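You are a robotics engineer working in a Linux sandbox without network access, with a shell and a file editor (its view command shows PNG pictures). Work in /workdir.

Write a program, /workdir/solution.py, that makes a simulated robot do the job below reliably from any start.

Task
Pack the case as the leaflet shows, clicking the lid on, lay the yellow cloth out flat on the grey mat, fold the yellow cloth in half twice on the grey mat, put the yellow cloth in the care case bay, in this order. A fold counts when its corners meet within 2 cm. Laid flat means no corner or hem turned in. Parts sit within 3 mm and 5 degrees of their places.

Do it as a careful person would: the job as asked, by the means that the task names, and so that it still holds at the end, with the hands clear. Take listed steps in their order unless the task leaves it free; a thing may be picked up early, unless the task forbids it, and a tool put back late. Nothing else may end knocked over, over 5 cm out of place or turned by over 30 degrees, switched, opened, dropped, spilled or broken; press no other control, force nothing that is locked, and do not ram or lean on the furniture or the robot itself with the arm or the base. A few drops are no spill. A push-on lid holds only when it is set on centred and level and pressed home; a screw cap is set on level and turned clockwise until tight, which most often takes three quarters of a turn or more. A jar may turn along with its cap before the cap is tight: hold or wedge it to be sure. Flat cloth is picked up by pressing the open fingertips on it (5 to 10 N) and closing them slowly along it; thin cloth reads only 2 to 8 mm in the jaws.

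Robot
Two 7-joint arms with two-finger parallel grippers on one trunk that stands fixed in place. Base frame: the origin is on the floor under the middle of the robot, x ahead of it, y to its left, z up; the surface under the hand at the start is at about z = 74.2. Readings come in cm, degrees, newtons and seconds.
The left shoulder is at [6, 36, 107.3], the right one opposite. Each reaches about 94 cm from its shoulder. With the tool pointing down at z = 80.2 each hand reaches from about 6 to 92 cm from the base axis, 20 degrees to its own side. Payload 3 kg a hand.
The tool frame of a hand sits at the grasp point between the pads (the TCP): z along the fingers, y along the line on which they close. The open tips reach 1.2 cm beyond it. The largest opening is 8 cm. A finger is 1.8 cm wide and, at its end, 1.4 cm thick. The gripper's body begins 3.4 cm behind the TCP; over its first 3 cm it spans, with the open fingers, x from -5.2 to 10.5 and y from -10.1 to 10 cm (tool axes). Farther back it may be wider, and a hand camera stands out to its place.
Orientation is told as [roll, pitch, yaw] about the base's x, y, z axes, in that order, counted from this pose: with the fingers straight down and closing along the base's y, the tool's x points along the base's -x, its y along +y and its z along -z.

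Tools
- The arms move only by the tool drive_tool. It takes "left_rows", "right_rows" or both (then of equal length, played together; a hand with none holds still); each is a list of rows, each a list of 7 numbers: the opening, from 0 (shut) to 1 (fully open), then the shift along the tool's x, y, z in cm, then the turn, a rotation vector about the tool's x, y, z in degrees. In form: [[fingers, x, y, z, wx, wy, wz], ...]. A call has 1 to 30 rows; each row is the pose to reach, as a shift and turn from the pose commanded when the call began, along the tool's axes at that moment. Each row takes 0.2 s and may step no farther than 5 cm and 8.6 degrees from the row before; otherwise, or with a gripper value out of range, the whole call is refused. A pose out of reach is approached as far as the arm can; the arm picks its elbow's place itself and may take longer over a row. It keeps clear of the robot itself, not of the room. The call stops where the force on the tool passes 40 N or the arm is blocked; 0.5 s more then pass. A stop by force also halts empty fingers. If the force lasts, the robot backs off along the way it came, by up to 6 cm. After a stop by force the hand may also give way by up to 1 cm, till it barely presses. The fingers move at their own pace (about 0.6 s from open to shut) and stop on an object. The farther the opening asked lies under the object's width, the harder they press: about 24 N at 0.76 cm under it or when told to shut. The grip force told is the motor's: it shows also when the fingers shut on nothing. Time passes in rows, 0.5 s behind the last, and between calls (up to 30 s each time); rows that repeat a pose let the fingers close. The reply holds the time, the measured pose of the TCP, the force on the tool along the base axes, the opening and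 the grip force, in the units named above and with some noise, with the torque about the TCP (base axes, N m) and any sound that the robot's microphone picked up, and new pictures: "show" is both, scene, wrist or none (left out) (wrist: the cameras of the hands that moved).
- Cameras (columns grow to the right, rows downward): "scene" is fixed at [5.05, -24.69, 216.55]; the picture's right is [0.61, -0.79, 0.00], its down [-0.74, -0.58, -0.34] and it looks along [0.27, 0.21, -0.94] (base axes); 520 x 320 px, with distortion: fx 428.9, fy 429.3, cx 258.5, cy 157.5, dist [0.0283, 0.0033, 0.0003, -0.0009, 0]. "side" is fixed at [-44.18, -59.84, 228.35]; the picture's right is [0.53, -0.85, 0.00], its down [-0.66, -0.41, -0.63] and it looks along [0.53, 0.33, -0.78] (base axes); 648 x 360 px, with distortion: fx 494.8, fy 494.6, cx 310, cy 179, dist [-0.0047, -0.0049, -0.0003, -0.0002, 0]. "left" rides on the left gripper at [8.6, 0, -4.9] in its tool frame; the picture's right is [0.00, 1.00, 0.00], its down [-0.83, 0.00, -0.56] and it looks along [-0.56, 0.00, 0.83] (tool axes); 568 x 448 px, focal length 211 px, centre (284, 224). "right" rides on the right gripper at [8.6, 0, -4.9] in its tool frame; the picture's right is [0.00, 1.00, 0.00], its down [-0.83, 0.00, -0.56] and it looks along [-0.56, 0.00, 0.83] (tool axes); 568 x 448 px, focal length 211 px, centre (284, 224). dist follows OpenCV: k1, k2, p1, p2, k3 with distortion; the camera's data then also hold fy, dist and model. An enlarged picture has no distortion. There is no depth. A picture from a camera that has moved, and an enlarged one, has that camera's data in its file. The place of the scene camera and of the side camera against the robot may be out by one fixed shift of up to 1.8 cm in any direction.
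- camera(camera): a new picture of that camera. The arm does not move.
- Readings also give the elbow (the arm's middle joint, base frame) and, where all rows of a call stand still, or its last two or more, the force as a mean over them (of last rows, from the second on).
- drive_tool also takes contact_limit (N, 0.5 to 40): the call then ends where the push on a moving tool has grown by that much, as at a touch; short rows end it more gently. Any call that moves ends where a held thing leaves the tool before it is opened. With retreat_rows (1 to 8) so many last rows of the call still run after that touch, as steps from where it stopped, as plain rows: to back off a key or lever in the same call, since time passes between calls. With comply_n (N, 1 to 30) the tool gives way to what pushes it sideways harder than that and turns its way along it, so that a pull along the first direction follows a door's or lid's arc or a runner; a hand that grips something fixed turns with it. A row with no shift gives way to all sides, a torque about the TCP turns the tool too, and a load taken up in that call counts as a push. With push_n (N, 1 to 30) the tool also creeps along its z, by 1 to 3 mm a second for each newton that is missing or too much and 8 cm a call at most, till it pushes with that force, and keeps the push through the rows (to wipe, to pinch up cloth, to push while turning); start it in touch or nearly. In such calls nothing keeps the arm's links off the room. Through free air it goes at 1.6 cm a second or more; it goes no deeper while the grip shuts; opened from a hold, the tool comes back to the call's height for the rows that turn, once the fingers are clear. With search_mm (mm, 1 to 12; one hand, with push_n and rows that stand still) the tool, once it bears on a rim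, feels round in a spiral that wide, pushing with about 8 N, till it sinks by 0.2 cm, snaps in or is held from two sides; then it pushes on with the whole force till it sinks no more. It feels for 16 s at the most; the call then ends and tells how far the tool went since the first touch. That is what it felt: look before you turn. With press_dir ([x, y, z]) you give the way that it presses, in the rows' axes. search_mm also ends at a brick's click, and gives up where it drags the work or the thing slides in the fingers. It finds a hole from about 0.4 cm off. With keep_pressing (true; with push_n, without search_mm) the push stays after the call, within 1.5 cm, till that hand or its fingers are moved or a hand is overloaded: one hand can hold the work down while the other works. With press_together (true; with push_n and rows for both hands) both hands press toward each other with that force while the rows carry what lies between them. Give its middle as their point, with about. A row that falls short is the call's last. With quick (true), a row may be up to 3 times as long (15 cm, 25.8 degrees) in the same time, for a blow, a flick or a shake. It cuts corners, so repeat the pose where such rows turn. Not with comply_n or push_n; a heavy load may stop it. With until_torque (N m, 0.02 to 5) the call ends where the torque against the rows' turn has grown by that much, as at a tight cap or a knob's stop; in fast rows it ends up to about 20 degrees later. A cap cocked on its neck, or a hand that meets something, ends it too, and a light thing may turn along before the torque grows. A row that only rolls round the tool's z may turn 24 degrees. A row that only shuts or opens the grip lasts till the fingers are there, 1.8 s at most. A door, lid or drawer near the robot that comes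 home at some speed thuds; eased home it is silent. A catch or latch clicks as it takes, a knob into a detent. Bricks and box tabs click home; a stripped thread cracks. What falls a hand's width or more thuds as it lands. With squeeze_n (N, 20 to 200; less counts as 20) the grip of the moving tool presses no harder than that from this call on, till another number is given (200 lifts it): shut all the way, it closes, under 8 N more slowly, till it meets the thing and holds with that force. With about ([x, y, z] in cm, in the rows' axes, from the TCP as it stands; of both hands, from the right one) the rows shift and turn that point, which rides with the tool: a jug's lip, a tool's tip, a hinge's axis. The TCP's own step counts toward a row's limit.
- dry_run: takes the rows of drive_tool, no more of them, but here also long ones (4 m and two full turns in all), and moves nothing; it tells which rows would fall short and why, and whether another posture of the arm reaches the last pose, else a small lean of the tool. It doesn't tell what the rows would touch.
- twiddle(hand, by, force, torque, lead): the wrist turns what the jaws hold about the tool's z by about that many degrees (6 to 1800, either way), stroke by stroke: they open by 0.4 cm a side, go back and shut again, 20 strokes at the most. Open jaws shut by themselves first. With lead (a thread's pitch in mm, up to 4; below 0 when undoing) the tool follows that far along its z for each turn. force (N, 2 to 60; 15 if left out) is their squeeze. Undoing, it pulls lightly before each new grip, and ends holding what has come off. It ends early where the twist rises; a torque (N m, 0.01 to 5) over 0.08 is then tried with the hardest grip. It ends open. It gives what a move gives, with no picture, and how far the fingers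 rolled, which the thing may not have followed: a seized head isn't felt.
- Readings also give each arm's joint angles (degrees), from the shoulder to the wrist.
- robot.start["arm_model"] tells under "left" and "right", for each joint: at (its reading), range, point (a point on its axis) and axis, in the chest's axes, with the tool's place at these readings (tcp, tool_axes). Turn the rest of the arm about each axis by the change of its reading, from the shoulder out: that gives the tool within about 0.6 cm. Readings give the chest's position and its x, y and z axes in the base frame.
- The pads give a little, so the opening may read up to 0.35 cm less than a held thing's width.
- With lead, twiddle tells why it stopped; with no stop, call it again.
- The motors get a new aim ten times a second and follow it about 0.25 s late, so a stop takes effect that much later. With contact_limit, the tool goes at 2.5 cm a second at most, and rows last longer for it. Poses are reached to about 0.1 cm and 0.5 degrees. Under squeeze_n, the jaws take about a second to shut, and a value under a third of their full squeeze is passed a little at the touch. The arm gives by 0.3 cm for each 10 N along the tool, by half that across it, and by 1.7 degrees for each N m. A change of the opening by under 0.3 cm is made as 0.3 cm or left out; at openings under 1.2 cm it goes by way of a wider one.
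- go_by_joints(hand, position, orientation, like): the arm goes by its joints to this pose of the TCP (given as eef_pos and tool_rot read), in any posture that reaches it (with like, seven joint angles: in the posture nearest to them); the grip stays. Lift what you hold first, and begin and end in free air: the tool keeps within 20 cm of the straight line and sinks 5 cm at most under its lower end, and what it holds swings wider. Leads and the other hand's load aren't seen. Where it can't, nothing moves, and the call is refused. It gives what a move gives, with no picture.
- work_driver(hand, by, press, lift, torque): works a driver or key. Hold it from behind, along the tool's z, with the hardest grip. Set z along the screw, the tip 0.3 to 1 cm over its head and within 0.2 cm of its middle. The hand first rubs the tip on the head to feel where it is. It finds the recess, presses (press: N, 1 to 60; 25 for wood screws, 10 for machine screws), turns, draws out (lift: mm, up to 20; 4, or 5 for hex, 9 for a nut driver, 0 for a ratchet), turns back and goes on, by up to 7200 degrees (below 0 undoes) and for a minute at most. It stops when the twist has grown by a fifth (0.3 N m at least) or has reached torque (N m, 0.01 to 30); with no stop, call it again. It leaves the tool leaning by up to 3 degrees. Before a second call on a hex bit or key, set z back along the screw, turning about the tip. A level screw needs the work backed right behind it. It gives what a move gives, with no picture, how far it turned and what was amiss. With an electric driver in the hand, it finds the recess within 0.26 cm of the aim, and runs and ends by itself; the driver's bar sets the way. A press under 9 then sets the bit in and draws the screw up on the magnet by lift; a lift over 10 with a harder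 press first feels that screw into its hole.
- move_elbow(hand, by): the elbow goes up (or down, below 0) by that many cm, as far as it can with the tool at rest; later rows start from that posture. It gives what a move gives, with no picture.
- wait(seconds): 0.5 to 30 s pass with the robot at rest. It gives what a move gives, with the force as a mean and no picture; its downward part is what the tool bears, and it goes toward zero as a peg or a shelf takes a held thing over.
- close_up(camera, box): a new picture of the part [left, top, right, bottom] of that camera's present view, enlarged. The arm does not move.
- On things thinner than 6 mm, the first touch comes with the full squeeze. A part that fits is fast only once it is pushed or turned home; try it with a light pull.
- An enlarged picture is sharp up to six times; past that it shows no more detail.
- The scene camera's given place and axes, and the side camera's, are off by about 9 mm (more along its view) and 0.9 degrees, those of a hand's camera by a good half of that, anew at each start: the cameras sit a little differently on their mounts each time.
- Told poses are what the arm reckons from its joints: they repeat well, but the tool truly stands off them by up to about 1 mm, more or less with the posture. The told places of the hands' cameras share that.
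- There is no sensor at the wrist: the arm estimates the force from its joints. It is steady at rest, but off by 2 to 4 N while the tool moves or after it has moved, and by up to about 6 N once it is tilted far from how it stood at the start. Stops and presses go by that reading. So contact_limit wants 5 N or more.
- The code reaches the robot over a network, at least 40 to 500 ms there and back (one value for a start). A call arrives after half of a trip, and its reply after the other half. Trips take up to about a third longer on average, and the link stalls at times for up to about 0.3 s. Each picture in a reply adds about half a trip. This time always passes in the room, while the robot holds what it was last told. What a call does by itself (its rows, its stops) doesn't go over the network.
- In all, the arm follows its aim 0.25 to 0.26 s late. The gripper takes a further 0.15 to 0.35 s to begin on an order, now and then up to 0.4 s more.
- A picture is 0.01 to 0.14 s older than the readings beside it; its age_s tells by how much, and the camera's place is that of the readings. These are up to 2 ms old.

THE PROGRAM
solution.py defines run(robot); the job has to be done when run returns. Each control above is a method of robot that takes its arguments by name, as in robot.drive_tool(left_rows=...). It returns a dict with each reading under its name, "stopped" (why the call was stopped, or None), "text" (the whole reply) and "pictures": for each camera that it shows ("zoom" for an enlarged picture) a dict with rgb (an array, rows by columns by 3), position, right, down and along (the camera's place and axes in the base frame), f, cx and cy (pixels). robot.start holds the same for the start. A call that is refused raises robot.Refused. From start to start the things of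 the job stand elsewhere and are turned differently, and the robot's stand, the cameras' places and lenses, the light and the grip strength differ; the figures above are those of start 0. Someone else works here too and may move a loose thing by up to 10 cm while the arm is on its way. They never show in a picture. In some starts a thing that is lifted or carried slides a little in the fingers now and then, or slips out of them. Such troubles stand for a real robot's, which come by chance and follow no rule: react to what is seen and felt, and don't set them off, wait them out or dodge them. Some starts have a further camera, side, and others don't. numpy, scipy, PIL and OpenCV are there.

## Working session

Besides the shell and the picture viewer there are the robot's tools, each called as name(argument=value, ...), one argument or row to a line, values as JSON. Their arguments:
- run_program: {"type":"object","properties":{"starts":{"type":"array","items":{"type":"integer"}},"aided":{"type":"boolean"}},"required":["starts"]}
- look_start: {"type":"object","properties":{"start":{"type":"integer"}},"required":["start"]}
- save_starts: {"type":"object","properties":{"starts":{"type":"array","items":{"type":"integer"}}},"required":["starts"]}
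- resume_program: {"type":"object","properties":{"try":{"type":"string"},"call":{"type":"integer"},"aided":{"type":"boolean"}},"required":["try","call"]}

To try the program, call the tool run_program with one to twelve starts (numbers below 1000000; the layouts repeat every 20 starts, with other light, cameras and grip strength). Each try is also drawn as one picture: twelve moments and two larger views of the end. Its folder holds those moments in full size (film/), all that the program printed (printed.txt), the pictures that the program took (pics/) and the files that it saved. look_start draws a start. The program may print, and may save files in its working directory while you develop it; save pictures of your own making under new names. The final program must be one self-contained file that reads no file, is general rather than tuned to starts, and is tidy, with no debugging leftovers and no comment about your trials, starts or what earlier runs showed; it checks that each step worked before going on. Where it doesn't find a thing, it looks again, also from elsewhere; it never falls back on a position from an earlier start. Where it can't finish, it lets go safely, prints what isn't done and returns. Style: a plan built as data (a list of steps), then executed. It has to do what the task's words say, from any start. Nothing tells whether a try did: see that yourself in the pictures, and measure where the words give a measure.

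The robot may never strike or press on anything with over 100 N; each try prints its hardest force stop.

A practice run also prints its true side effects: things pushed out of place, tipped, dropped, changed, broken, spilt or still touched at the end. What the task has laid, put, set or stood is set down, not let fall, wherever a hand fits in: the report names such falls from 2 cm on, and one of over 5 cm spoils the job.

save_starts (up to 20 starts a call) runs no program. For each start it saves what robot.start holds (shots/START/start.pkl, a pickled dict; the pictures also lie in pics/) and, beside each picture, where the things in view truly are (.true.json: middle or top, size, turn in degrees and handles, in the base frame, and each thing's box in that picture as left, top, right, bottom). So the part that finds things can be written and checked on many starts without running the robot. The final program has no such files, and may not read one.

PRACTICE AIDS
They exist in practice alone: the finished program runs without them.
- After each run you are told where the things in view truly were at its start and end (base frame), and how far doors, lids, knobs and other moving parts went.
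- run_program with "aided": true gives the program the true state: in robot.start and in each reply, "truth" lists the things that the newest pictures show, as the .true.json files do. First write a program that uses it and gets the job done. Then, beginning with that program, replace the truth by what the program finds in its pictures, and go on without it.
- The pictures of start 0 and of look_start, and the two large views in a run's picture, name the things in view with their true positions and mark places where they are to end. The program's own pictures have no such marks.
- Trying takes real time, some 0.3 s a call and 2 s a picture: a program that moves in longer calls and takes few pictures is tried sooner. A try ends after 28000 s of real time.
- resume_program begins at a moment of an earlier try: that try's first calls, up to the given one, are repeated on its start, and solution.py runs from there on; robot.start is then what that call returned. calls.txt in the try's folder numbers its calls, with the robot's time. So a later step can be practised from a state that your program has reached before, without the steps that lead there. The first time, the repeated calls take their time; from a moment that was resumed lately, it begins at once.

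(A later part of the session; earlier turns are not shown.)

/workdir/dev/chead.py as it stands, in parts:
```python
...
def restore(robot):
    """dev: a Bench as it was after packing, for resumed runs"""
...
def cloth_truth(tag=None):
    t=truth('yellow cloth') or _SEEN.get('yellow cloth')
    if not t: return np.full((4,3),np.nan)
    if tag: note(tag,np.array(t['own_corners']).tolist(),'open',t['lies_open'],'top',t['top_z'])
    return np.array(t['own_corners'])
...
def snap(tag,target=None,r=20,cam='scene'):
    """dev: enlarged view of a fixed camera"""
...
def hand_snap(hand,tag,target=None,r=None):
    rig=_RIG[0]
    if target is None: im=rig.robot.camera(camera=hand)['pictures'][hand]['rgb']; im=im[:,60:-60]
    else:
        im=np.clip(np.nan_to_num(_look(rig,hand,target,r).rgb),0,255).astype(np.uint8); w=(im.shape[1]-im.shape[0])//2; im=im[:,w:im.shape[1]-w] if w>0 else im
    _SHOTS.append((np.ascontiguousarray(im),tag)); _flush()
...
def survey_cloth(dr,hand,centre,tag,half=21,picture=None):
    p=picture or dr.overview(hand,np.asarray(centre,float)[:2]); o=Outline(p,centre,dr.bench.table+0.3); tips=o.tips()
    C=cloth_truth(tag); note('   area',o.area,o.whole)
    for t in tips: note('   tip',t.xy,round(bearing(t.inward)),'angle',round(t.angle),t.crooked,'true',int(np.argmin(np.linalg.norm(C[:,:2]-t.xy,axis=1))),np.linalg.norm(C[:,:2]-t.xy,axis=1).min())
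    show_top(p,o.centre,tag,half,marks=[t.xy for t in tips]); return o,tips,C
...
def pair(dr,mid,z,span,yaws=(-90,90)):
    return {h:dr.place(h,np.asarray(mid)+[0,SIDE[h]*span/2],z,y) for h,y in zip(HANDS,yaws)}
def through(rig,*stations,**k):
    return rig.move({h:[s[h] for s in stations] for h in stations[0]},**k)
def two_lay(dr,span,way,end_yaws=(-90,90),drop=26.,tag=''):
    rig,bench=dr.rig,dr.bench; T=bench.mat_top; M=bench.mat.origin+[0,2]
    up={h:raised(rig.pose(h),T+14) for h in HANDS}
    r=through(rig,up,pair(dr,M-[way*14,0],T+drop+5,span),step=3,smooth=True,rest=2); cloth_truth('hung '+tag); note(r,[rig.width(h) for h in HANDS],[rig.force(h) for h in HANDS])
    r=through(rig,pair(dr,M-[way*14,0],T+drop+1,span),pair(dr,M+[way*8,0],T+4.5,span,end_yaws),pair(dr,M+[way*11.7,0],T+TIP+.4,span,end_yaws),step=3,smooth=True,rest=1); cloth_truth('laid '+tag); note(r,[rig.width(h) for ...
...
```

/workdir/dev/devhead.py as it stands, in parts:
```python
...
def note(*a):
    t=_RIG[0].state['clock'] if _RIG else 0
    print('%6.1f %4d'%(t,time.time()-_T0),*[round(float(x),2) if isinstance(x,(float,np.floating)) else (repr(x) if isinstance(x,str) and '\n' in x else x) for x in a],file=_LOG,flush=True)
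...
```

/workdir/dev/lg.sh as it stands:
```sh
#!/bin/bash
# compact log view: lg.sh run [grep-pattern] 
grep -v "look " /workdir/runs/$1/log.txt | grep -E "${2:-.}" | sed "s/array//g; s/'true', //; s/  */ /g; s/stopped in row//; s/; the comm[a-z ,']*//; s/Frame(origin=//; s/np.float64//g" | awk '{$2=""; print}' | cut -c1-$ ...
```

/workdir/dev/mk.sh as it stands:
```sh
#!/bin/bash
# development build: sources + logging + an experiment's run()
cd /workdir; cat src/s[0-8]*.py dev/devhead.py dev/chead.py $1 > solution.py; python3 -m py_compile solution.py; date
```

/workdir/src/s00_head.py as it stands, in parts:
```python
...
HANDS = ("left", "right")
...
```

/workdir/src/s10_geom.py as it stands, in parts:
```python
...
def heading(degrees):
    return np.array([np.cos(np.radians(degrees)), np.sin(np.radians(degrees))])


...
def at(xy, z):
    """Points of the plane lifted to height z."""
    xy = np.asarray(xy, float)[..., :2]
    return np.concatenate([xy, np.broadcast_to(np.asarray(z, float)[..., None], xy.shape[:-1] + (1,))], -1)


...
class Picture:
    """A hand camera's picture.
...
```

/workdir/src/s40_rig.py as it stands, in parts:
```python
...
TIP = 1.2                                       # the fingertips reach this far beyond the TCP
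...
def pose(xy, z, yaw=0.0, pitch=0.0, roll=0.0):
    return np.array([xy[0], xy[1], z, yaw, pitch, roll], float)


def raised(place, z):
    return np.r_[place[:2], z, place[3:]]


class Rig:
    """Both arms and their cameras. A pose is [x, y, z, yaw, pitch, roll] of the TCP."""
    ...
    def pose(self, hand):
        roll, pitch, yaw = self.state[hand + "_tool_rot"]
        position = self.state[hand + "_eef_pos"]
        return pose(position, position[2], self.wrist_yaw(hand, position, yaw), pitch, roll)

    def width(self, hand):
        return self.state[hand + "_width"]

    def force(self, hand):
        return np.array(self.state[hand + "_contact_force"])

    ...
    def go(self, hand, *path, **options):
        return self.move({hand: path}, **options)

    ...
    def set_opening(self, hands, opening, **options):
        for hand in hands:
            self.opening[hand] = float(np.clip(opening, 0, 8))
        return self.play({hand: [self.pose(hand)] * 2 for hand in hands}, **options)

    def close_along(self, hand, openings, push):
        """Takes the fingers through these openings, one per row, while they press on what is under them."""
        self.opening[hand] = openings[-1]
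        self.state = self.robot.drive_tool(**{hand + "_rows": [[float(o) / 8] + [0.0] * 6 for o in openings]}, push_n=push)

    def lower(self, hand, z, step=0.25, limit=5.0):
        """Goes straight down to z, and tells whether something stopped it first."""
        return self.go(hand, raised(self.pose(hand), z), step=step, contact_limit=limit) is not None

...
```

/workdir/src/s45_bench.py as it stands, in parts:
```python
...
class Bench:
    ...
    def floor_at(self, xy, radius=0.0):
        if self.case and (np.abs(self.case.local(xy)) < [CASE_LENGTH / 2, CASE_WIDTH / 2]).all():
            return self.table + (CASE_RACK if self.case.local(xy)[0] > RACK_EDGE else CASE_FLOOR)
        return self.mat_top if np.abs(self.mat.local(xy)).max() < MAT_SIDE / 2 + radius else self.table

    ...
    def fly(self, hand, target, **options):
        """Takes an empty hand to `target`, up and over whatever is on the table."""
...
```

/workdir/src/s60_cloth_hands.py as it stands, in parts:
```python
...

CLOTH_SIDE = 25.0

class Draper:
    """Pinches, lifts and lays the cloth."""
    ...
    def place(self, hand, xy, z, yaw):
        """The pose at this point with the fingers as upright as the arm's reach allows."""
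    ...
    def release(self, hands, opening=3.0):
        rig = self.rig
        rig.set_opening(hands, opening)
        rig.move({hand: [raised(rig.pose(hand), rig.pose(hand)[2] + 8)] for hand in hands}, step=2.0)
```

run_program(
  starts=[0,1,3,4,5,6,7,10,12,13,16,17],
  aided=true,
)

```text
start 0: the program ran to its end; ended at 77 s after 45 calls; force stops 0; side effects: none; picture: runs/021_start0/film.png
truly, at the start (base frame, cm): polish bottle middle [37.8, 37.2, 78.4], turned -79.0 degrees; wax tin middle [44.9, 41.0, 75.8], turned 169.0 degrees; rouge stick middle [46.4, 23.5, 77.0], turned -100.0 degrees; wax brush middle [54.3, 19.7, 77.8], turned 28.0 degrees; red lid middle [35.2, 18.0, 74.6], turned -126.0 degrees; yellow cloth middle [58.6, 31.5, 75.8], its own corners [[55.6, 42.4, 74.1], [55.5, 33.3, 74.1], [69.1, 23.7, 74.1], [48.5, 27.6, 74.1]], 30% lying open; grey mat top [51.0, -3.5, 74.2], turned -90.0 degrees; care case bay top [44.1, -36.0, 74.6], turned -90.0 degrees; pine care case middle [48.0, -36.0, 75.7], turned -90.0 degrees; leaflet middle [79.4, -28.9, 87.3], turned -107.0 degrees
truly, at the end (base frame, cm): polish bottle middle [37.8, 37.2, 78.4], turned -79.0 degrees; wax tin middle [44.9, 41.0, 75.8], turned 169.0 degrees; rouge stick middle [46.4, 23.5, 77.0], turned -100.0 degrees; wax brush middle [54.3, 19.7, 77.8], turned 28.0 degrees; red lid middle [35.2, 18.0, 74.6], turned -126.0 degrees; yellow cloth middle [59.0, 31.3, 75.8], its own corners [[55.4, 42.1, 74.1], [55.5, 33.2, 74.1], [70.8, 23.9, 76.3], [48.5, 27.6, 74.1]], 30% lying open; grey mat top [51.0, -3.5, 74.2], turned -90.0 degrees; care case bay top [44.1, -36.0, 74.6], turned -90.0 degrees; pine care case middle [48.0, -36.0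, 75.7], turned -90.0 degrees

start 1: the program ran to its end; ended at 73 s after 45 calls; force stops 0; side effects: none; picture: runs/021_start1/film.png
truly, at the start (base frame, cm): polish bottle middle [37.3, 26.9, 78.4], turned 141.0 degrees; wax tin middle [50.1, 24.1, 75.8], turned -174.0 degrees; rouge stick middle [46.9, 15.7, 77.0], turned 0.0 degrees; wax brush middle [57.0, 41.8, 77.8], turned -4.0 degrees; red lid middle [40.0, 19.2, 74.6], turned 136.0 degrees; yellow cloth middle [67.3, 26.6, 75.8], its own corners [[66.8, 38.0, 74.1], [64.7, 29.4, 74.6], [75.9, 17.9, 74.1], [64.2, 23.6, 74.1]], 26% lying open; grey mat top [56.0, -8.5, 74.2], turned -90.0 degrees; care case bay top [49.1, -41.0, 74.6], turned -90.0 degrees; pine care case middle [53.0, -41.0, 75.7], turned -90.0 degrees; leaflet middle [84.9, -26.7, 87.3], turned -100.0 degrees
truly, at the end (base frame, cm): polish bottle middle [37.3, 26.9, 78.4], turned 141.0 degrees; wax tin middle [50.1, 24.1, 75.8], turned -174.0 degrees; rouge stick middle [46.9, 15.7, 77.0], turned 0.0 degrees; wax brush middle [57.0, 41.8, 77.8], turned -4.0 degrees; red lid middle [40.0, 19.2, 74.6], turned 136.0 degrees; yellow cloth middle [68.0, 26.4, 75.7], its own corners [[66.8, 38.0, 74.1], [64.8, 29.1, 74.6], [78.0, 20.7, 75.0], [64.2, 23.6, 74.1]], 28% lying open; grey mat top [56.0, -8.5, 74.2], turned -90.0 degrees; care case bay top [49.1, -41.0, 74.6], turned -90.0 degrees; pine care case middle [53.0, -41.0, 75.7], turned -90.0 degrees

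start 3: the program ran to its end; ended at 95 s after 45 calls; force stops 0; side effects: none; picture: runs/021_start3/film.png
truly, at the start (base frame, cm): polish bottle middle [63.3, 25.2, 78.4], turned -7.0 degrees; wax tin middle [40.9, 22.5, 75.8], turned 0.0 degrees; rouge stick middle [45.1, 37.7, 77.0], turned 1.0 degrees; wax brush middle [51.7, 29.8, 77.8], turned -151.0 degrees; red lid middle [43.5, 30.4, 74.6], turned 31.0 degrees; yellow cloth middle [73.1, 35.9, 75.9], its own corners [[72.0, 48.5, 74.5], [69.4, 39.0, 75.8], [81.6, 27.6, 74.1], [68.7, 32.2, 74.1]], 22% lying open; grey mat top [61.0, 1.5, 74.2], turned -90.0 degrees; care case bay top [54.1, -31.0, 74.6], turned -90.0 degrees; pine care case middle [58.0, -31.0, 75.7], turned -90.0 degrees
truly, at the end (base frame, cm): polish bottle middle [63.3, 25.2, 78.4], turned -7.0 degrees; wax tin middle [40.9, 22.5, 75.8], turned 0.0 degrees; rouge stick middle [45.1, 37.7, 77.0], turned 1.0 degrees; wax brush middle [51.7, 29.8, 77.8], turned -151.0 degrees; red lid middle [43.5, 30.4, 74.6], turned 31.0 degrees; yellow cloth middle [74.1, 35.8, 75.8], its own corners [[71.9, 48.3, 74.6], [69.7, 38.8, 75.9], [83.0, 27.6, 75.1], [69.0, 31.8, 74.1]], 24% lying open; grey mat top [61.0, 1.5, 74.2], turned -90.0 degrees; care case bay top [54.1, -31.0, 74.6], turned -90.0 degrees; pine care case middle [58.0, -31.0, 75.7], turned -90.0 degrees

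start 4: the program ran to its end; ended at 85 s after 45 calls; force stops 0; side effects: none; picture: runs/021_start4/film.png
truly, at the start (base frame, cm): polish bottle middle [34.4, 31.3, 78.4], turned 97.0 degrees; wax tin middle [31.8, 9.9, 75.8], turned 87.0 degrees; rouge stick middle [53.9, 8.3, 77.0], turned 69.0 degrees; wax brush middle [47.4, 15.8, 77.8], turned -155.0 degrees; red lid middle [39.7, 13.4, 74.6], turned 93.0 degrees; yellow cloth middle [60.4, 19.4, 76.1], its own corners [[56.4, 30.2, 74.1], [56.2, 20.6, 74.6], [70.2, 15.6, 74.1], [53.8, 10.5, 74.1]], 25% lying open; grey mat top [51.0, -13.5, 74.2], turned -90.0 degrees; care case bay top [44.1, -46.0, 74.6], turned -90.0 degrees; pine care case middle [48.0, -46.0, 75.7], turned -90.0 degrees; leaflet middle [80.3, -47.3, 87.3], turned -93.0 degrees
truly, at the end (base frame, cm): polish bottle middle [34.4, 31.3, 78.4], turned 97.0 degrees; wax tin middle [31.8, 9.9, 75.8], turned 87.0 degrees; rouge stick middle [53.9, 8.3, 77.0], turned 69.0 degrees; wax brush middle [47.4, 15.8, 77.8], turned -155.0 degrees; red lid middle [39.7, 13.4, 74.6], turned 93.0 degrees; yellow cloth middle [60.8, 19.0, 75.6], its own corners [[56.4, 30.8, 74.1], [55.9, 21.1, 74.5], [70.1, 16.1, 74.1], [54.9, 8.8, 74.1]], 26% lying open; grey mat top [51.0, -13.5, 74.2], turned -90.0 degrees; care case bay top [44.1, -46.0, 74.6], turned -90.0 degrees; pine care case middle [48.0, -46.0, 75.7], turned -90.0 degrees

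start 5: the program ran to its end; ended at 83 s after 45 calls; force stops 0; side effects: none; picture: runs/021_start5/film.png
truly, at the start (base frame, cm): polish bottle middle [57.5, 39.2, 78.4], turned 156.0 degrees; wax tin middle [51.6, 24.9, 75.8], turned -152.0 degrees; rouge stick middle [54.2, 34.0, 77.0], turned 98.0 degrees; wax brush middle [60.4, 20.5, 77.8], turned -131.0 degrees; red lid middle [42.4, 21.0, 74.6], turned -146.0 degrees; yellow cloth middle [67.4, 28.1, 75.9], its own corners [[64.9, 39.4, 74.1], [64.1, 29.2, 74.1], [77.6, 22.0, 74.1], [59.1, 21.9, 74.8]], 28% lying open; grey mat top [61.0, -3.5, 74.2], turned -90.0 degrees; care case bay top [54.1, -36.0, 74.6], turned -90.0 degrees; pine care case middle [58.0, -36.0, 75.7], turned -90.0 degrees; leaflet middle [93.5, -22.9, 87.3], turned -91.0 degrees
truly, at the end (base frame, cm): polish bottle middle [57.5, 39.2, 78.4], turned 156.0 degrees; wax tin middle [51.6, 24.9, 75.8], turned -152.0 degrees; rouge stick middle [54.2, 34.0, 77.0], turned 98.0 degrees; wax brush middle [60.4, 20.5, 77.8], turned -131.0 degrees; red lid middle [42.4, 21.0, 74.6], turned -146.0 degrees; yellow cloth middle [68.2, 27.3, 75.7], its own corners [[65.6, 39.6, 74.1], [64.4, 28.6, 74.1], [79.1, 21.2, 75.3], [59.4, 21.1, 74.7]], 28% lying open; grey mat top [61.0, -3.5, 74.2], turned -90.0 degrees; care case bay top [54.1, -36.0, 74.6], turned -90.0 degrees; pine care case middle [58.0, -36.0, 75.7], turned -90.0 degrees

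start 6: the program ran to its end; ended at 91 s after 45 calls; force stops 0; side effects: none; picture: runs/021_start6/film.png
truly, at the start (base frame, cm): polish bottle middle [42.7, 40.0, 78.4], turned 128.0 degrees; wax tin middle [53.2, 22.8, 75.8], turned -165.0 degrees; rouge stick middle [52.3, 30.7, 77.0], turned 33.0 degrees; wax brush middle [45.3, 49.5, 77.8], turned 98.0 degrees; red lid middle [44.8, 32.0, 74.6], turned 33.0 degrees; yellow cloth middle [62.5, 35.7, 76.0], its own corners [[59.2, 47.8, 74.4], [59.8, 36.8, 74.3], [73.1, 30.6, 74.1], [53.3, 32.4, 74.1]], 29% lying open; grey mat top [56.0, 1.5, 74.2], turned -90.0 degrees; care case bay top [49.1, -31.0, 74.6], turned -90.0 degrees; pine care case middle [53.0, -31.0, 75.7], turned -90.0 degrees
truly, at the end (base frame, cm): polish bottle middle [42.7, 40.0, 78.4], turned 128.0 degrees; wax tin middle [53.2, 22.8, 75.8], turned -165.0 degrees; rouge stick middle [52.3, 30.7, 77.0], turned 33.0 degrees; wax brush middle [45.3, 49.5, 77.8], turned 98.0 degrees; red lid middle [44.8, 32.0, 74.6], turned 33.0 degrees; yellow cloth middle [63.2, 35.2, 75.8], its own corners [[59.6, 47.6, 74.5], [59.3, 36.6, 74.5], [74.0, 32.8, 75.5], [53.8, 30.8, 74.1]], 28% lying open; grey mat top [56.0, 1.5, 74.2], turned -90.0 degrees; care case bay top [49.1, -31.0, 74.6], turned -90.0 degrees; pine care case middle [53.0, -31.0, 75.7], turned -90.0 degrees

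start 7: the program ran to its end; ended at 89 s after 45 calls; force stops 0; side effects: none; picture: runs/021_start7/film.png
truly, at the start (base frame, cm): polish bottle middle [48.6, 26.4, 78.4], turned -12.0 degrees; wax tin middle [39.9, 26.3, 75.8], turned -112.0 degrees; rouge stick middle [38.8, 17.7, 77.0], turned 88.0 degrees; wax brush middle [34.3, 15.6, 77.8], turned 32.0 degrees; red lid middle [45.8, 41.5, 74.6], turned -20.0 degrees; yellow cloth middle [63.3, 24.8, 76.2], its own corners [[57.9, 35.3, 74.1], [60.0, 25.9, 74.9], [75.4, 21.8, 74.1], [55.6, 17.6, 74.1]], 28% lying open; grey mat top [51.0, -8.5, 74.2], turned -90.0 degrees; care case bay top [44.1, -41.0, 74.6], turned -90.0 degrees; leaflet middle [81.9, -17.5, 87.3], turned -88.0 degrees; pine care case middle [48.0, -41.0, 75.7], turned -90.0 degrees
truly, at the end (base frame, cm): polish bottle middle [48.6, 26.4, 78.4], turned -12.0 degrees; wax tin middle [39.9, 26.3, 75.8], turned -112.0 degrees; rouge stick middle [38.8, 17.7, 77.0], turned 88.0 degrees; wax brush middle [34.3, 15.6, 77.8], turned 32.0 degrees; red lid middle [45.8, 41.5, 74.6], turned -20.0 degrees; yellow cloth middle [63.8, 24.7, 76.0], its own corners [[58.1, 35.4, 74.1], [60.3, 25.8, 74.7], [75.4, 22.4, 76.4], [55.4, 17.0, 74.1]], 29% lying open; grey mat top [51.0, -8.5, 74.2], turned -90.0 degrees; care case bay top [44.1, -41.0, 74.6], turned -90.0 degrees; pine care case middle [48.0, -41.0, 75.7], turned -90.0 degrees; leaflet middle [81.9, -17.5, 87.3], turned -88.0 degrees

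start 10: the program ran to its end; ended at 97 s after 45 calls; force stops 0; side effects: none; picture: runs/021_start10/film.png
truly, at the start (base frame, cm): polish bottle middle [42.9, 28.5, 78.4], turned -11.0 degrees; wax tin middle [41.8, 43.3, 75.8], turned 168.0 degrees; rouge stick middle [54.2, 26.8, 77.0], turned -6.0 degrees; wax brush middle [48.2, 45.6, 77.8], turned -148.0 degrees; red lid middle [52.9, 37.8, 74.6], turned 151.0 degrees; yellow cloth middle [62.8, 39.5, 76.1], its own corners [[58.3, 49.4, 74.1], [58.8, 41.5, 74.7], [74.4, 35.2, 74.1], [56.8, 31.3, 74.1]], 26% lying open; grey mat top [56.0, 1.5, 74.2], turned -90.0 degrees; care case bay top [49.1, -31.0, 74.6], turned -90.0 degrees; pine care case middle [53.0, -31.0, 75.7], turned -90.0 degrees; leaflet middle [88.6, -23.1, 87.3], turned -91.0 degrees
truly, at the end (base frame, cm): polish bottle middle [42.9, 28.5, 78.4], turned -11.0 degrees; wax tin middle [41.8, 43.3, 75.8], turned 168.0 degrees; rouge stick middle [54.2, 26.8, 77.0], turned -6.0 degrees; wax brush middle [48.2, 45.6, 77.8], turned -148.0 degrees; red lid middle [52.9, 37.8, 74.6], turned 151.0 degrees; yellow cloth middle [63.5, 39.2, 76.0], its own corners [[58.3, 49.4, 74.1], [59.6, 41.0, 75.0], [73.8, 38.3, 76.5], [58.1, 29.4, 74.1]], 24% lying open; grey mat top [56.0, 1.5, 74.2], turned -90.0 degrees; care case bay top [49.1, -31.0, 74.6], turned -90.0 degrees; pine care case middle [53.0, -31.0, 75.7], turned -90.0 degrees

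start 12: the program ran to its end; ended at 87 s after 45 calls; force stops 0; side effects: none; picture: runs/021_start12/film.png
truly, at the start (base frame, cm): polish bottle middle [46.3, 13.5, 78.4], turned 70.0 degrees; wax tin middle [36.3, 15.0, 75.8], turned -177.0 degrees; rouge stick middle [50.1, 7.6, 77.0], turned 98.0 degrees; wax brush middle [54.9, 11.0, 77.8], turned 166.0 degrees; red lid middle [35.4, 4.6, 74.6], turned 115.0 degrees; yellow cloth middle [68.0, 17.3, 75.8], its own corners [[64.8, 30.5, 74.8], [64.4, 19.1, 75.4], [78.5, 9.2, 74.1], [60.7, 16.9, 74.1]], 30% lying open; grey mat top [56.0, -18.5, 74.2], turned -90.0 degrees; care case bay top [49.1, -51.0, 74.6], turned -90.0 degrees; pine care case middle [53.0, -51.0, 75.7], turned -90.0 degrees; leaflet middle [88.0, -52.9, 87.3], turned -85.0 degrees
truly, at the end (base frame, cm): polish bottle middle [46.3, 13.5, 78.4], turned 70.0 degrees; wax tin middle [36.3, 15.0, 75.8], turned -177.0 degrees; rouge stick middle [50.1, 7.6, 77.0], turned 98.0 degrees; wax brush middle [54.9, 11.0, 77.8], turned 166.0 degrees; red lid middle [35.4, 4.6, 74.6], turned 115.0 degrees; yellow cloth middle [69.5, 15.4, 75.7], its own corners [[65.8, 29.1, 75.8], [64.7, 17.8, 74.1], [78.3, 3.1, 74.1], [62.0, 13.9, 74.1]], 29% lying open; grey mat top [56.0, -18.5, 74.2], turned -90.0 degrees; care case bay top [49.1, -51.0, 74.6], turned -90.0 degrees; pine care case middle [53.0, -51.0, 75.7], turned -90.0 degrees

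start 13: the program ran to its end; ended at 95 s after 45 calls; force stops 0; side effects: none; picture: runs/021_start13/film.png
truly, at the start (base frame, cm): polish bottle middle [32.5, 25.7, 78.4], turned 39.0 degrees; wax tin middle [42.6, 24.5, 75.8], turned -93.0 degrees; rouge stick middle [42.9, 16.0, 77.0], turned -110.0 degrees; wax brush middle [37.6, 39.8, 77.8], turned 138.0 degrees; red lid middle [32.1, 14.4, 74.6], turned -24.0 degrees; yellow cloth middle [58.2, 23.9, 75.8], its own corners [[57.1, 35.4, 74.1], [58.5, 25.4, 74.1], [68.5, 18.0, 74.1], [52.2, 15.5, 74.2]], 31% lying open; grey mat top [51.0, -8.5, 74.2], turned -90.0 degrees; care case bay top [44.1, -41.0, 74.6], turned -90.0 degrees; leaflet middle [82.8, -30.1, 87.3], turned -88.0 degrees; pine care case middle [48.0, -41.0, 75.7], turned -90.0 degrees
truly, at the end (base frame, cm): polish bottle middle [32.5, 25.7, 78.4], turned 39.0 degrees; wax tin middle [42.6, 24.5, 75.8], turned -93.0 degrees; rouge stick middle [42.9, 16.0, 77.0], turned -110.0 degrees; wax brush middle [37.6, 39.8, 77.8], turned 138.0 degrees; red lid middle [32.1, 14.4, 74.6], turned -24.0 degrees; yellow cloth middle [58.9, 23.6, 75.6], its own corners [[57.0, 35.4, 74.1], [59.2, 24.9, 74.2], [70.4, 18.7, 74.6], [52.6, 15.1, 74.2]], 35% lying open; grey mat top [51.0, -8.5, 74.2], turned -90.0 degrees; care case bay top [44.1, -41.0, 74.6], turned -90.0 degrees; pine care case middle [48.0, -41.0, 75.7], turned -90.0 degrees

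start 16: the program ran to its end; ended at 100 s after 45 calls; force stops 0; side effects: none; picture: runs/021_start16/film.png
truly, at the start (base frame, cm): polish bottle middle [60.9, 44.8, 78.4], turned -168.0 degrees; wax tin middle [45.1, 44.0, 75.8], turned -49.0 degrees; rouge stick middle [43.5, 20.4, 77.0], turned 33.0 degrees; wax brush middle [61.2, 24.8, 77.8], turned 40.0 degrees; red lid middle [53.7, 29.8, 74.6], turned 140.0 degrees; yellow cloth middle [66.9, 32.5, 75.7], its own corners [[64.1, 42.8, 74.1], [64.6, 33.4, 74.3], [76.2, 25.8, 74.1], [63.0, 25.7, 74.1]], 23% lying open; grey mat top [61.0, -3.5, 74.2], turned -90.0 degrees; care case bay top [54.1, -36.0, 74.6], turned -90.0 degrees; pine care case middle [58.0, -36.0, 75.7], turned -90.0 degrees
truly, at the end (base frame, cm): polish bottle middle [60.9, 44.8, 78.4], turned -168.0 degrees; wax tin middle [45.1, 44.0, 75.8], turned -49.0 degrees; rouge stick middle [43.5, 20.4, 77.0], turned 33.0 degrees; wax brush middle [61.2, 24.8, 77.8], turned 40.0 degrees; red lid middle [53.7, 29.8, 74.6], turned 140.0 degrees; yellow cloth middle [68.0, 31.4, 75.5], its own corners [[64.5, 42.4, 74.1], [64.6, 33.1, 74.1], [77.3, 29.1, 74.3], [62.9, 24.7, 74.1]], 25% lying open; grey mat top [61.0, -3.5, 74.2], turned -90.0 degrees; care case bay top [54.1, -36.0, 74.6], turned -90.0 degrees; pine care case middle [58.0, -36.0, 75.7], turned -90.0 degrees

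start 17: the program ran to its end; ended at 76 s after 45 calls; force stops 0; side effects: none; picture: runs/021_start17/film.png
truly, at the start (base frame, cm): polish bottle middle [51.5, 10.8, 78.4], turned -168.0 degrees; wax tin middle [41.4, 16.5, 75.8], turned 177.0 degrees; rouge stick middle [42.0, 5.9, 77.0], turned -105.0 degrees; wax brush middle [46.0, 28.5, 77.8], turned 4.0 degrees; red lid middle [51.6, 1.7, 74.8], turned 53.0 degrees; yellow cloth middle [67.3, 19.4, 75.7], its own corners [[66.4, 30.3, 74.1], [64.6, 21.2, 74.1], [78.0, 12.3, 74.1], [56.1, 14.7, 74.1]], 33% lying open; grey mat top [61.0, -18.5, 74.2], turned -90.0 degrees; care case bay top [54.1, -51.0, 74.6], turned -90.0 degrees; pine care case middle [58.0, -51.0, 75.7], turned -90.0 degrees; leaflet middle [90.6, -32.6, 87.3], turned -92.0 degrees
truly, at the end (base frame, cm): polish bottle middle [51.5, 10.8, 78.4], turned -168.0 degrees; wax tin middle [41.4, 16.5, 75.8], turned 177.0 degrees; rouge stick middle [42.0, 5.9, 77.0], turned -105.0 degrees; wax brush middle [46.0, 28.5, 77.8], turned 4.0 degrees; red lid middle [51.6, 1.7, 74.8], turned 53.0 degrees; yellow cloth middle [68.3, 18.6, 75.5], its own corners [[66.4, 30.3, 74.1], [64.5, 20.9, 74.1], [79.4, 11.9, 74.1], [56.4, 13.4, 74.1]], 37% lying open; grey mat top [61.0, -18.5, 74.2], turned -90.0 degrees; care case bay top [54.1, -51.0, 74.6], turned -90.0 degrees; pine care case middle [58.0, -51.0, 75.7], turned -90.0 degrees
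```

```bash
cd /workdir; for r in runs/021_*; do paste <(dev/lg.sh $(basename $r) "RES" 140) <(dev/lg.sh $(basename $r) "after" 60) | sed "s/^[0-9.]* *RES//; s/$/ ${r##*start}/; s/\t[0-9.]*/ /"; dev/lg.sh $(basename $r) "no tip|STOP"; done | sort
```

```text
 c15 angle 71 z 0.19 0.18 F 4.4 w 0.19 0.19 corner [-0.1 -0.1 2.3] grip 25.5   after [ 0.2 -0.4 0.1] 5
 c15 angle 80 z 0.12 0.11 F 5.3 w 0.19 0.19 corner [-0.2 -0.1 3.5] grip 26.8   after [0.1 0.6 1.1] 17
 c15 angle 86 z 0.24 0.17 F 5.4 w 0.0 0.0 corner [ 0.2 -1.9 0. ] grip 3.1   after [ 0.2 -1.9 0. ] 12
 c15 angle 90 z 0.32 0.31 F 4.7 w 0.17 0.17 corner [-0.1 -0.1 2.8] grip 29.4   after [0.2 0.3 0.7] 1
 c18 angle 100 z 0.18 0.16 F 7.0 w 0.22 0.22 corner [0. 0. 2.9] grip 4.4   after [0.5 0. 0.8] 3
 c18 angle 113 z 0.13 0.11 F 7.0 w 0.2 0.2 corner [0.3 0. 3.2] grip 38.6   after [0.8 0.5 0.3] 13
 c18 angle 39 z 0.21 0.18 F 8.0 w 0.21 0.21 corner [-0.3 0.1 2.3] grip 37.3   after [0.1 0. 0.8] 6
 c18 angle 89 z 0.21 0.19 F 6.8 w 0.23 0.23 corner [0.2 0. 3.2] grip 4.5   after [0.5 0.2 1. ] 0
 c25 angle 107 z 0.29 0.27 F 7.0 w 0.26 0.24 corner [0.6 0.3 3.2] grip 6.3   after [0.6 0.9 1.8] 7
 c25 angle 74 z 0.06 0.05 F 6.1 w 0.22 0.22 corner [ 0. -0.1 3.4] grip 9.9   after [ 0.3 -0.3 1.8] 16
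 c25 angle 79 z 0.3 0.29 F 7.7 w 0.17 0.17 corner [0. 0. 3.1] grip 35.6   after [0.4 0.7 0.8] 1
 c25 angle 82 z 0.14 0.13 F 6.9 w 0.29 0.23 corner [0.6 0.2 1.9] grip 2.9   after [0.5 0.1 0. ] 4
 clip3 angle 45 z 0.22 0.52 F 7.4 w 0.7 0.18 corner [-0.2 -0.9 0.7] grip 24.2   after [ 0.4 -1.2 -0.6] 0
 clip3 angle 67 z 0.12 0.11 F 6.0 w 0.17 0.17 corner [-0.6 0.7 2.3] grip 10.6   after [ 0.8 -0.4 -0.4] 13
 clip3 angle 69 z 0.29 0.24 F 6.5 w 0.08 0.04 corner [ 1.1 -0.3 -0.3] grip 0.1   after [ 0.9 -0.2 -0.3] 5
 clip3 angle 80 z 0.16 0.16 F 6.2 w 0.0 0.0 corner [ 0.6 -0.3 0. ] grip 30.6   after [ 0.6 -0.3 0. ] 10
 clip4 angle 354 z 0.12 0.1 F 6.9 w 0.21 0.21 corner [0.1 0.8 2.7] grip 26.9   after [-1.2 -2. -1.1] 12
 clip4 angle 71 z 0.17 0.11 F 7.9 w 0.0 0.0 corner [ 1.4 -1.6 -0.8] grip 21.2   after [ 0.6 -0.8 -0.6] 17
 clip4 angle 83 z 0.26 0.28 F 7.1 w 0.0 0.0 corner [0.5 0.7 0.2] grip 23.2   after [0.4 0.6 0. ] 7
 clip4 angle 90 z 0.31 0.22 F 7.2 w 0.25 0.23 corner [-0.7 -0.7 2.1] grip 5.0   after [-0.6 -0.8 -0.3] 4
 diag5 angle 77 z 0.15 0.13 F 7.5 w 0.19 0.19 corner [-2.3 -0.2 1.7] grip 4.9   after [ 0.3 -0.8 -0.3] 17
 diag5 angle 78 z 0.08 0.09 F 7.7 w 0.17 0.17 corner [-2.2 -0.4 2. ] grip 38.2   after [ 0.1 -0.2 0. ] 13
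 diag5 angle 78 z 0.22 0.18 F 6.6 w 0.18 0.18 corner [-2.2 0. 2.5] grip 3.9   after [ 0.7 0.1 -0.9] 3
 diag5 angle 81 z 0.27 0.27 F 7.1 w 0.19 0.19 corner [-1.9 -1. 1.9] grip 6.0   after [-0.7 -1.3 0. ] 7
 edge4 angle 358 z 0.24 0.21 F 6.0 w 0.21 0.21 corner [-2.8 -1.1 -2. ] grip 11.6   after [ 0.4 -0.5 -1.2] 6
 edge4 angle 71 z 0.32 0.29 F 8.0 w 0.0 0.0 corner [ 0.6 0.1 -0.4] grip 28.1   after [ 0.8 0.9 -0.4] 1
 edge4 angle 75 z 0.19 0.31 F 6.8 w 0.27 0.27 corner [ 0.3 3.4 -0.1] grip 10.5   after [ 0.7 2.8 -0.8] 16
 edge4 angle 81 z 0.15 0.13 F 6.1 w 0.47 0.21 corner [-0.1 -1.9 0. ] grip 26.6   after [ 0.7 -1. 0. ] 12
 i3 angle 34 z 0.19 0.18 F 6.6 w 0.23 0.21 corner [-0.5 -0.2 2.2] grip 6.6   after [ 0. 0.9 -0.4] 10
 i3 angle 46 z 0.27 0.23 F 6.5 w 0.23 0.23 corner [ 0. -0.1 2.2] grip 5.7   after [0.2 0.1 0. ] 5
 i3 angle 69 z 0.15 0.11 F 7.7 w 0.22 0.22 corner [0. 0.3 2.7] grip 26.7   after [ 0.4 0.6 -0.2] 17
 i3 angle 85 z 0.24 0.23 F 6.5 w 0.18 0.18 corner [-0.5 -0.9 3. ] grip 35.1   after [ 0. -0.6 0.9] 3
 i3s angle 59 z 0.31 0.27 F 10.0 w 0.21 0.21 corner [-0.2 0.1 2. ] grip 29.5   after [-0.3 0.4 0.5] 7
 i3s angle 73 z 0.39 0.31 F 9.8 w 0.21 0.21 corner [-0.3 -1. 2. ] grip 29.1   after [ 0.7 0.9 -0.2] 1
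 i3s angle 83 z 0.26 0.24 F 10.7 w 0.19 0.19 corner [-0.2 -1.2 2.6] grip 27.0   after [ 0.2 -0.3 1.4] 5
 i3s angle 94 z 0.18 0.13 F 9.7 w 0.2 0.2 corner [ 0.3 -0.1 2.8] grip 37.8   after [0.2 0.8 0.6] 13
 i4h angle 63 z 0.22 0.2 F 13.3 w 0.23 0.23 corner [-0.1 0.2 2.9] grip 23.9   after [0.1 0.6 1.1] 0
 i4h angle 68 z 0.21 0.14 F 13.9 w 0.77 0.19 corner [0.3 1. 0. ] grip 4.8   after [0. 0.7 0. ] 16
 i4h angle 81 z 0.29 0.24 F 13.7 w 0.38 0.29 corner [ 0.2 0. -0.2] grip 3.1   after [ 0.3 -0.2 -0.2] 4
 i4h angle 85 z 0.19 0.17 F 13.3 w 0.25 0.23 corner [-1.1 1.3 2.4] grip 5.7   after [-0.2 0.2 1.6] 10
 i5 angle 22 z 0.17 0.15 F 8.0 w 0.23 0.23 corner [0.4 0.1 1.8] grip 9.9   after [ 0.4 1.5 -0.4] 6
 i5 angle 71 z 0.22 0.19 F 7.4 w 0.22 0.22 corner [-0.1 0.5 3.3] grip 24.4   after [0.7 0.6 0.7] 0
 i5 angle 85 z 0.26 0.24 F 7.2 w 0.25 0.23 corner [-0.6 0.8 2.4] grip 8.6   after [-0.3 1.4 0.5] 4
 i5 angle 91 z 0.15 0.14 F 6.9 w 0.23 0.23 corner [ 0.3 -0.4 2.6] grip 11.9   after [ 0.1 -1.2 1.1] 12
 i5w angle 24 z 0.23 0.2 F 4.1 w 0.29 0.27 corner [-0.8 -0.8 2.8] grip 10.0   after [ 0.1 0.1 -0.8] 16
 i5w angle 69 z 0.18 0.18 F 4.0 w 0.25 0.25 corner [-1. 1.3 2.9] grip 12.9   after [-1. 2.3 1.2] 10
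 i5w angle 71 z 0.25 0.27 F 3.9 w 0.07 0.07 corner [0. 0.2 0.4] grip 0.0   after [0.2 0.5 0.2] 3
 i5w angle 76 z 0.21 0.21 F 3.6 w 0.23 0.23 corner [-0.5 1.1 4.1] grip 10.5   after [0. 1.2 2.2] 6
```

```bash
cd /workdir && python3 - <<'E'
import cv2,numpy as np
ims=[cv2.imread('runs/021_start%d/shots.png'%s) for s in (0,4,13,3)]
rows=[cv2.resize(np.hstack([i[:320],i[320:]]),None,fx=.62,fy=.62,interpolation=cv2.INTER_AREA) for i in ims]
cv2.imwrite('v/a.png',np.vstack(rows))
E
```

```text
(no output)
```

View /workdir/v/a.png

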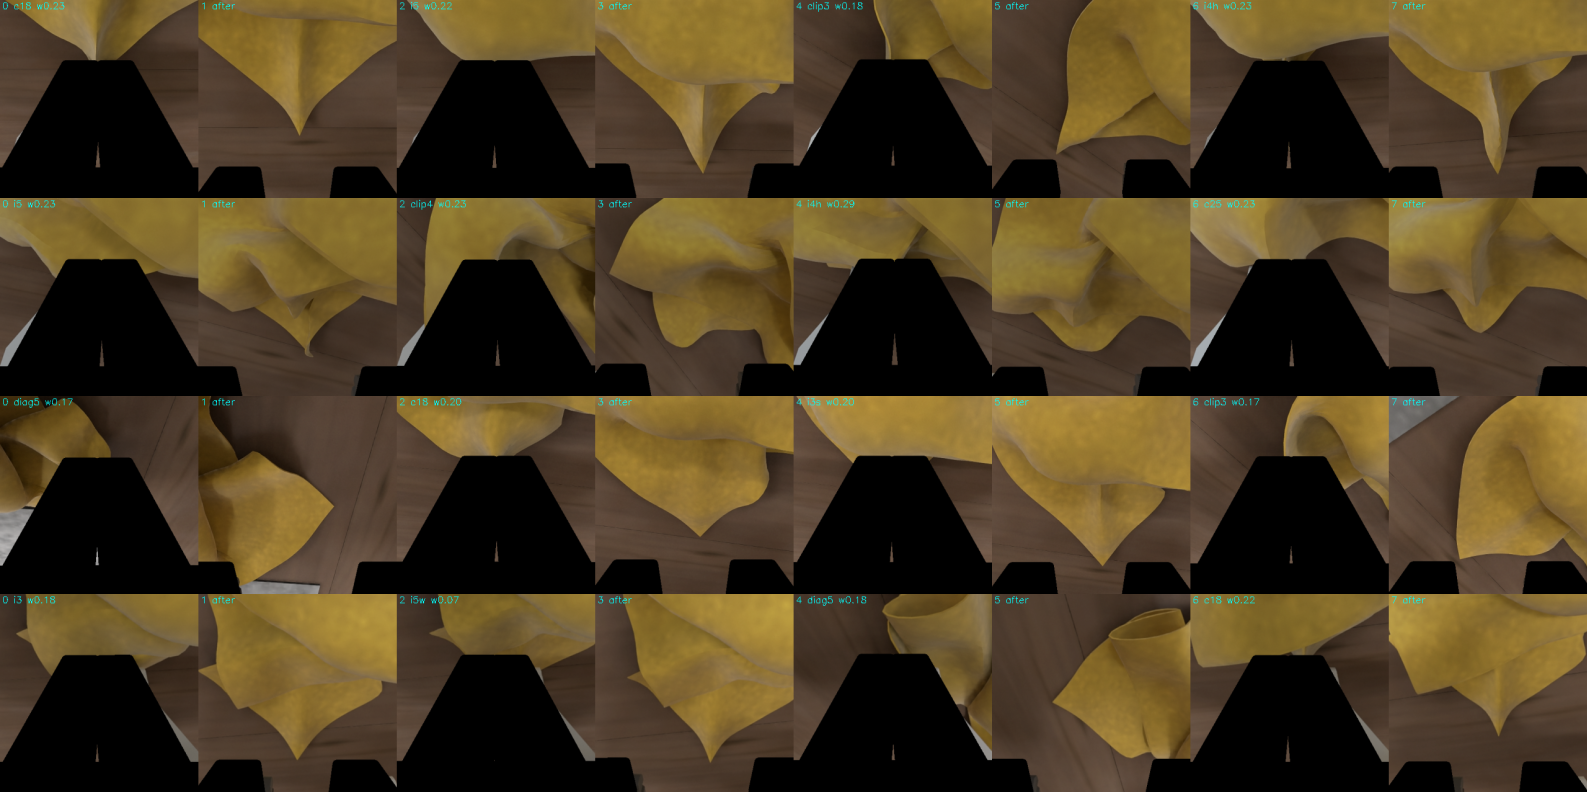

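```bash
cd /workdir && cat > dev/c1.py <<'E'
TRY='009_start0'
def slow_pinch(dr,hand,xy,yaw,opening,push=7,rate=2,tag=''):
    bench,rig=dr.bench,dr.rig; T=bench.floor_at(xy)
    touch=dr.place(hand,xy,T+TIP,yaw); rig.opening[hand]=opening
    bench.fly(hand,raised(touch,touch[2]+1.5)); rig.lower(hand,touch[2]-.5,step=.3,limit=6.); z0=rig.pose(hand)[2]-touch[2]
    hand_snap(hand,tag+' touch',at(xy,T),5)
    rig.close_along(hand,[*np.linspace(opening,0,2+int(rate*opening)),0,0],push); note('   closed',z0,rig.pose(hand)[2]-touch[2],rig.width(hand),rig.state[hand+'_grasp_force'],rig.force(hand))
    rig.set_opening([hand],0); note('   shut',rig.width(hand),rig.state[hand+'_grasp_force'])
    rig.go(hand,raised(rig.pose(hand),touch[2]+1.5),step=1,rest=2); note('RES',tag,rig.width(hand),rig.state[hand+'_grasp_force'])
    hand_snap(hand,tag+' held',at(xy,T),5)
    return rig.width(hand)>.1
Rig.raw=True
def run(robot):
    bench=restore(robot); rig=bench.rig; dr=Draper(bench); M=bench.mat.origin; T=bench.table
    Picture.hide=lambda *a:None
    for inset,opening in((2.2,4.5),(2.8,5.5),(3.5,5)):
        if slow_pinch(dr,'right',np.array([46.5,-3.5])+inset*heading(22),22,opening): break
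    else: return
    span=np.linalg.norm(rig.pose('left')[:2]-rig.pose('right')[:2]); note('span',span)
    assert span<29
    two_lay(dr,span-1,1,drop=23)
    dr.release(HANDS)
    o,tips,C=survey_cloth(dr,'right',M,'first')
E
dev/mk.sh dev/c1.py
```

```text
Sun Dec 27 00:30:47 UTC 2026
```

resume_program(
  try="016_start0",
  call=163,
  aided=true,
)

```text
start 0: the program ran to its end; ended at 368 s after 22 calls; force stops 0; side effects: none; picture: runs/022_start0/film.png
truly, at the start (base frame, cm): polish bottle middle [37.8, 37.2, 78.4], turned -79.0 degrees; wax tin middle [44.9, 41.0, 75.8], turned 169.0 degrees; rouge stick middle [46.4, 23.5, 77.0], turned -100.0 degrees; wax brush middle [54.3, 19.7, 77.8], turned 28.0 degrees; red lid middle [35.2, 18.0, 74.6], turned -126.0 degrees; yellow cloth middle [58.6, 31.5, 75.8], its own corners [[55.6, 42.4, 74.1], [55.5, 33.3, 74.1], [69.1, 23.7, 74.1], [48.5, 27.6, 74.1]], 30% lying open; grey mat top [51.0, -3.5, 74.2], turned -90.0 degrees; care case bay top [44.1, -36.0, 74.6], turned -90.0 degrees; pine care case middle [48.0, -36.0, 75.7], turned -90.0 degrees; leaflet middle [79.4, -28.9, 87.3], turned -107.0 degrees
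truly, at the end (base frame, cm): polish bottle middle [58.0, -27.4, 78.9], turned -80.0 degrees; wax tin middle [58.1, -33.9, 76.4], turned -42.0 degrees; rouge stick middle [58.0, -40.1, 77.6], turned -100.0 degrees; wax brush middle [58.0, -44.9, 78.4], turned -22.0 degrees; red lid middle [58.1, -33.9, 77.9], turned -126.0 degrees; yellow cloth middle [56.8, -2.0, 74.6], its own corners [[62.1, -19.9, 74.4], [48.7, -7.1, 74.4], [61.7, 8.2, 77.2], [41.8, 0.6, 74.3]], 54% lying open; grey mat top [51.0, -3.5, 74.2], turned -90.0 degrees; care case bay top [44.1, -36.0, 74.6], turned -90.0 degrees; leaflet middle [79.4, -28.9, 87.3], turned -107.0 degrees
```

```bash
cd /workdir; dev/lg.sh 022_start0 . 250
```

```text
317.1  restored 009_start0 ([50.92, -3.45]), yaw=0.0)
329.1  closed 0.18 0.18 0.0 18.6 [0.1 1.8 6.2]
330.2  shut 0.0 18.7
331.7  RES 0.0 19.2
344.6  closed 0.19 0.18 0.4 3.3 [-0.9 2. 6.7]
345.7  shut 0.4 3.0
347.2  RES 0.2 24.0
347.2  span 25.01
352.0  hung [[37.8, -19.2, 98.2], [37.8, -5.6, 86.2], [37.0, 8.5, 102.4], [37.5, 1.2, 79.7]] open 0.13 top 102.4
352.0  None [0.2, 0.2] [([-1. , 0.2, -2.6]), ([ 0.8, 0.8, -0.2])]
356.1  laid [[62.1, -19.8, 74.7], [48.6, -7.2, 74.4], [62.5, 8.5, 76.0], [41.8, 0.6, 74.3]] open 0.53 top 76.3
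356.1  None [0.2, 0.2]
367.2  first [[62.1, -19.9, 74.4], [48.7, -7.1, 74.4], [61.7, 8.2, 77.2], [41.8, 0.6, 74.3]] open 0.54 top 77.2
367.2  area 456.39 True
367.2  tip [ 62.03 -19.63] 105 angle 90 0.06 true 0 0.27
367.2  tip [ 65.88 -12.8 ] -167 angle 110 0.24 true 0 8.04
367.2  tip [62.35 13.18] -149 angle 106 0.32 true 2 5.02
367.2  tip [58.45 14.47] -78 angle 123 0.31 true 2 7.06
367.2  tip [42. 0.61] -7 angle 97 0.05 true 3 0.2
```

View /workdir/runs/022_start0/shots.png

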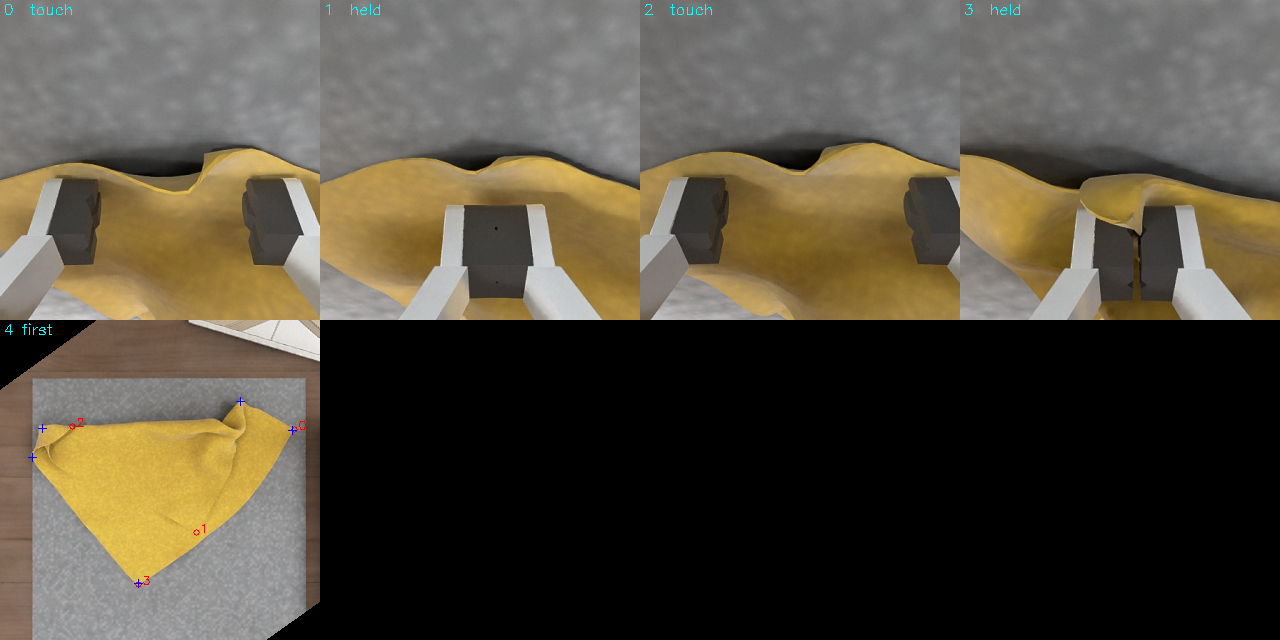

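```bash
cd /workdir && tail -2 runs/022_start0/calls.txt && sed -i 's/CLOTH_SIDE = 25.0/CLOTH_SIDE = 29.5/' src/s60_cloth_hands.py && cat >> dev/chead.py <<'E'
def slow_pinch(dr,hand,xy,yaw,opening,push=7,rate=2,tag='',pics=True,lift=1.5):
    bench,rig=dr.bench,dr.rig; T=bench.floor_at(xy)
    touch=dr.place(hand,xy,T+TIP,yaw); rig.opening[hand]=opening
    bench.fly(hand,raised(touch,touch[2]+1.5)); rig.lower(hand,touch[2]-.5,step=.3,limit=6.); z0=rig.pose(hand)[2]-touch[2]
    if pics: hand_snap(hand,tag+' touch',at(xy,T),5)
    rig.close_along(hand,[*np.linspace(opening,0,2+int(rate*opening))[-28:],0,0],push); a=(z0,rig.pose(hand)[2]-touch[2],rig.width(hand),rig.state[hand+'_grasp_force'],rig.force(hand)[2])
    rig.go(hand,raised(rig.pose(hand),touch[2]+lift),step=1,rest=2); note('RES',tag,*a,'->',rig.width(hand),rig.state[hand+'_grasp_force'])
    if pics: hand_snap(hand,tag+' held %.2f'%rig.width(hand),at(xy,T),5)
    return rig.width(hand)>.1
def spread(dr,hand,opening=4.,push=4):
    rig=dr.rig; p=rig.pose(hand)
    rig.lower(hand,dr.bench.floor_at(p)+TIP-.3,step=.3,limit=6.)
    rig.close_along(hand,[0,*np.linspace(0,opening,2+int(2*opening)),opening],push)
    rig.go(hand,raised(rig.pose(hand),p[2]+6),step=2)
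Picture.hide_=Picture.hide
def raw_snap(hand,*a,**k):
    Picture.hide=lambda *a:None
    try: _hs(hand,*a,**k)
    finally: Picture.hide=Picture.hide_
_hs=hand_snap; hand_snap=raw_snap
E
cat > dev/c1.py <<'E'
TRY='009_start0'
def run(robot):
    bench=restore(robot); rig=bench.rig; dr=Draper(bench); M=bench.mat.origin+[0,1]; T=bench.mat_top
    if not slow_pinch(dr,'right',np.array([62.03,-19.63])+1.8*heading(105),115,3.,tag='r'): return
    if not slow_pinch(dr,'left',np.array([42.,.61])+1.8*heading(-7),-7,3.,tag='l'): return
    S=26.5
    up={h:raised(rig.pose(h),T+16) for h in HANDS}
    r=through(rig,up,pair(dr,M+[15,0],T+33,S),step=3,smooth=True,rest=3); cloth_truth('hung'); note(r,[rig.width(h) for h in HANDS],[rig.force(h) for h in HANDS])
    snap('hung',at(M+[15,0],T+15),25)
    E=(-45,45)
    r=through(rig,pair(dr,M+[15,0],T+29,S),pair(dr,M+[-8,0],T+5,S,E),pair(dr,M+[-13.3,0],T+TIP+.8,S,E),step=3,smooth=True,rest=1); cloth_truth('laid'); note(r,[rig.width(h) for h in HANDS])
    hand_snap('left','l laid',rig.pose('left')[:3],6); hand_snap('right','r laid',rig.pose('right')[:3],6)
    spread(dr,'left'); dr.release(['right'])
    o,tips,C=survey_cloth(dr,'right',M,'flat')
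E
dev/mk.sh dev/c1.py
```

```text
184 367.2 s drive_tool
185 367.4 s close_up
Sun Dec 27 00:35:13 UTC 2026
```

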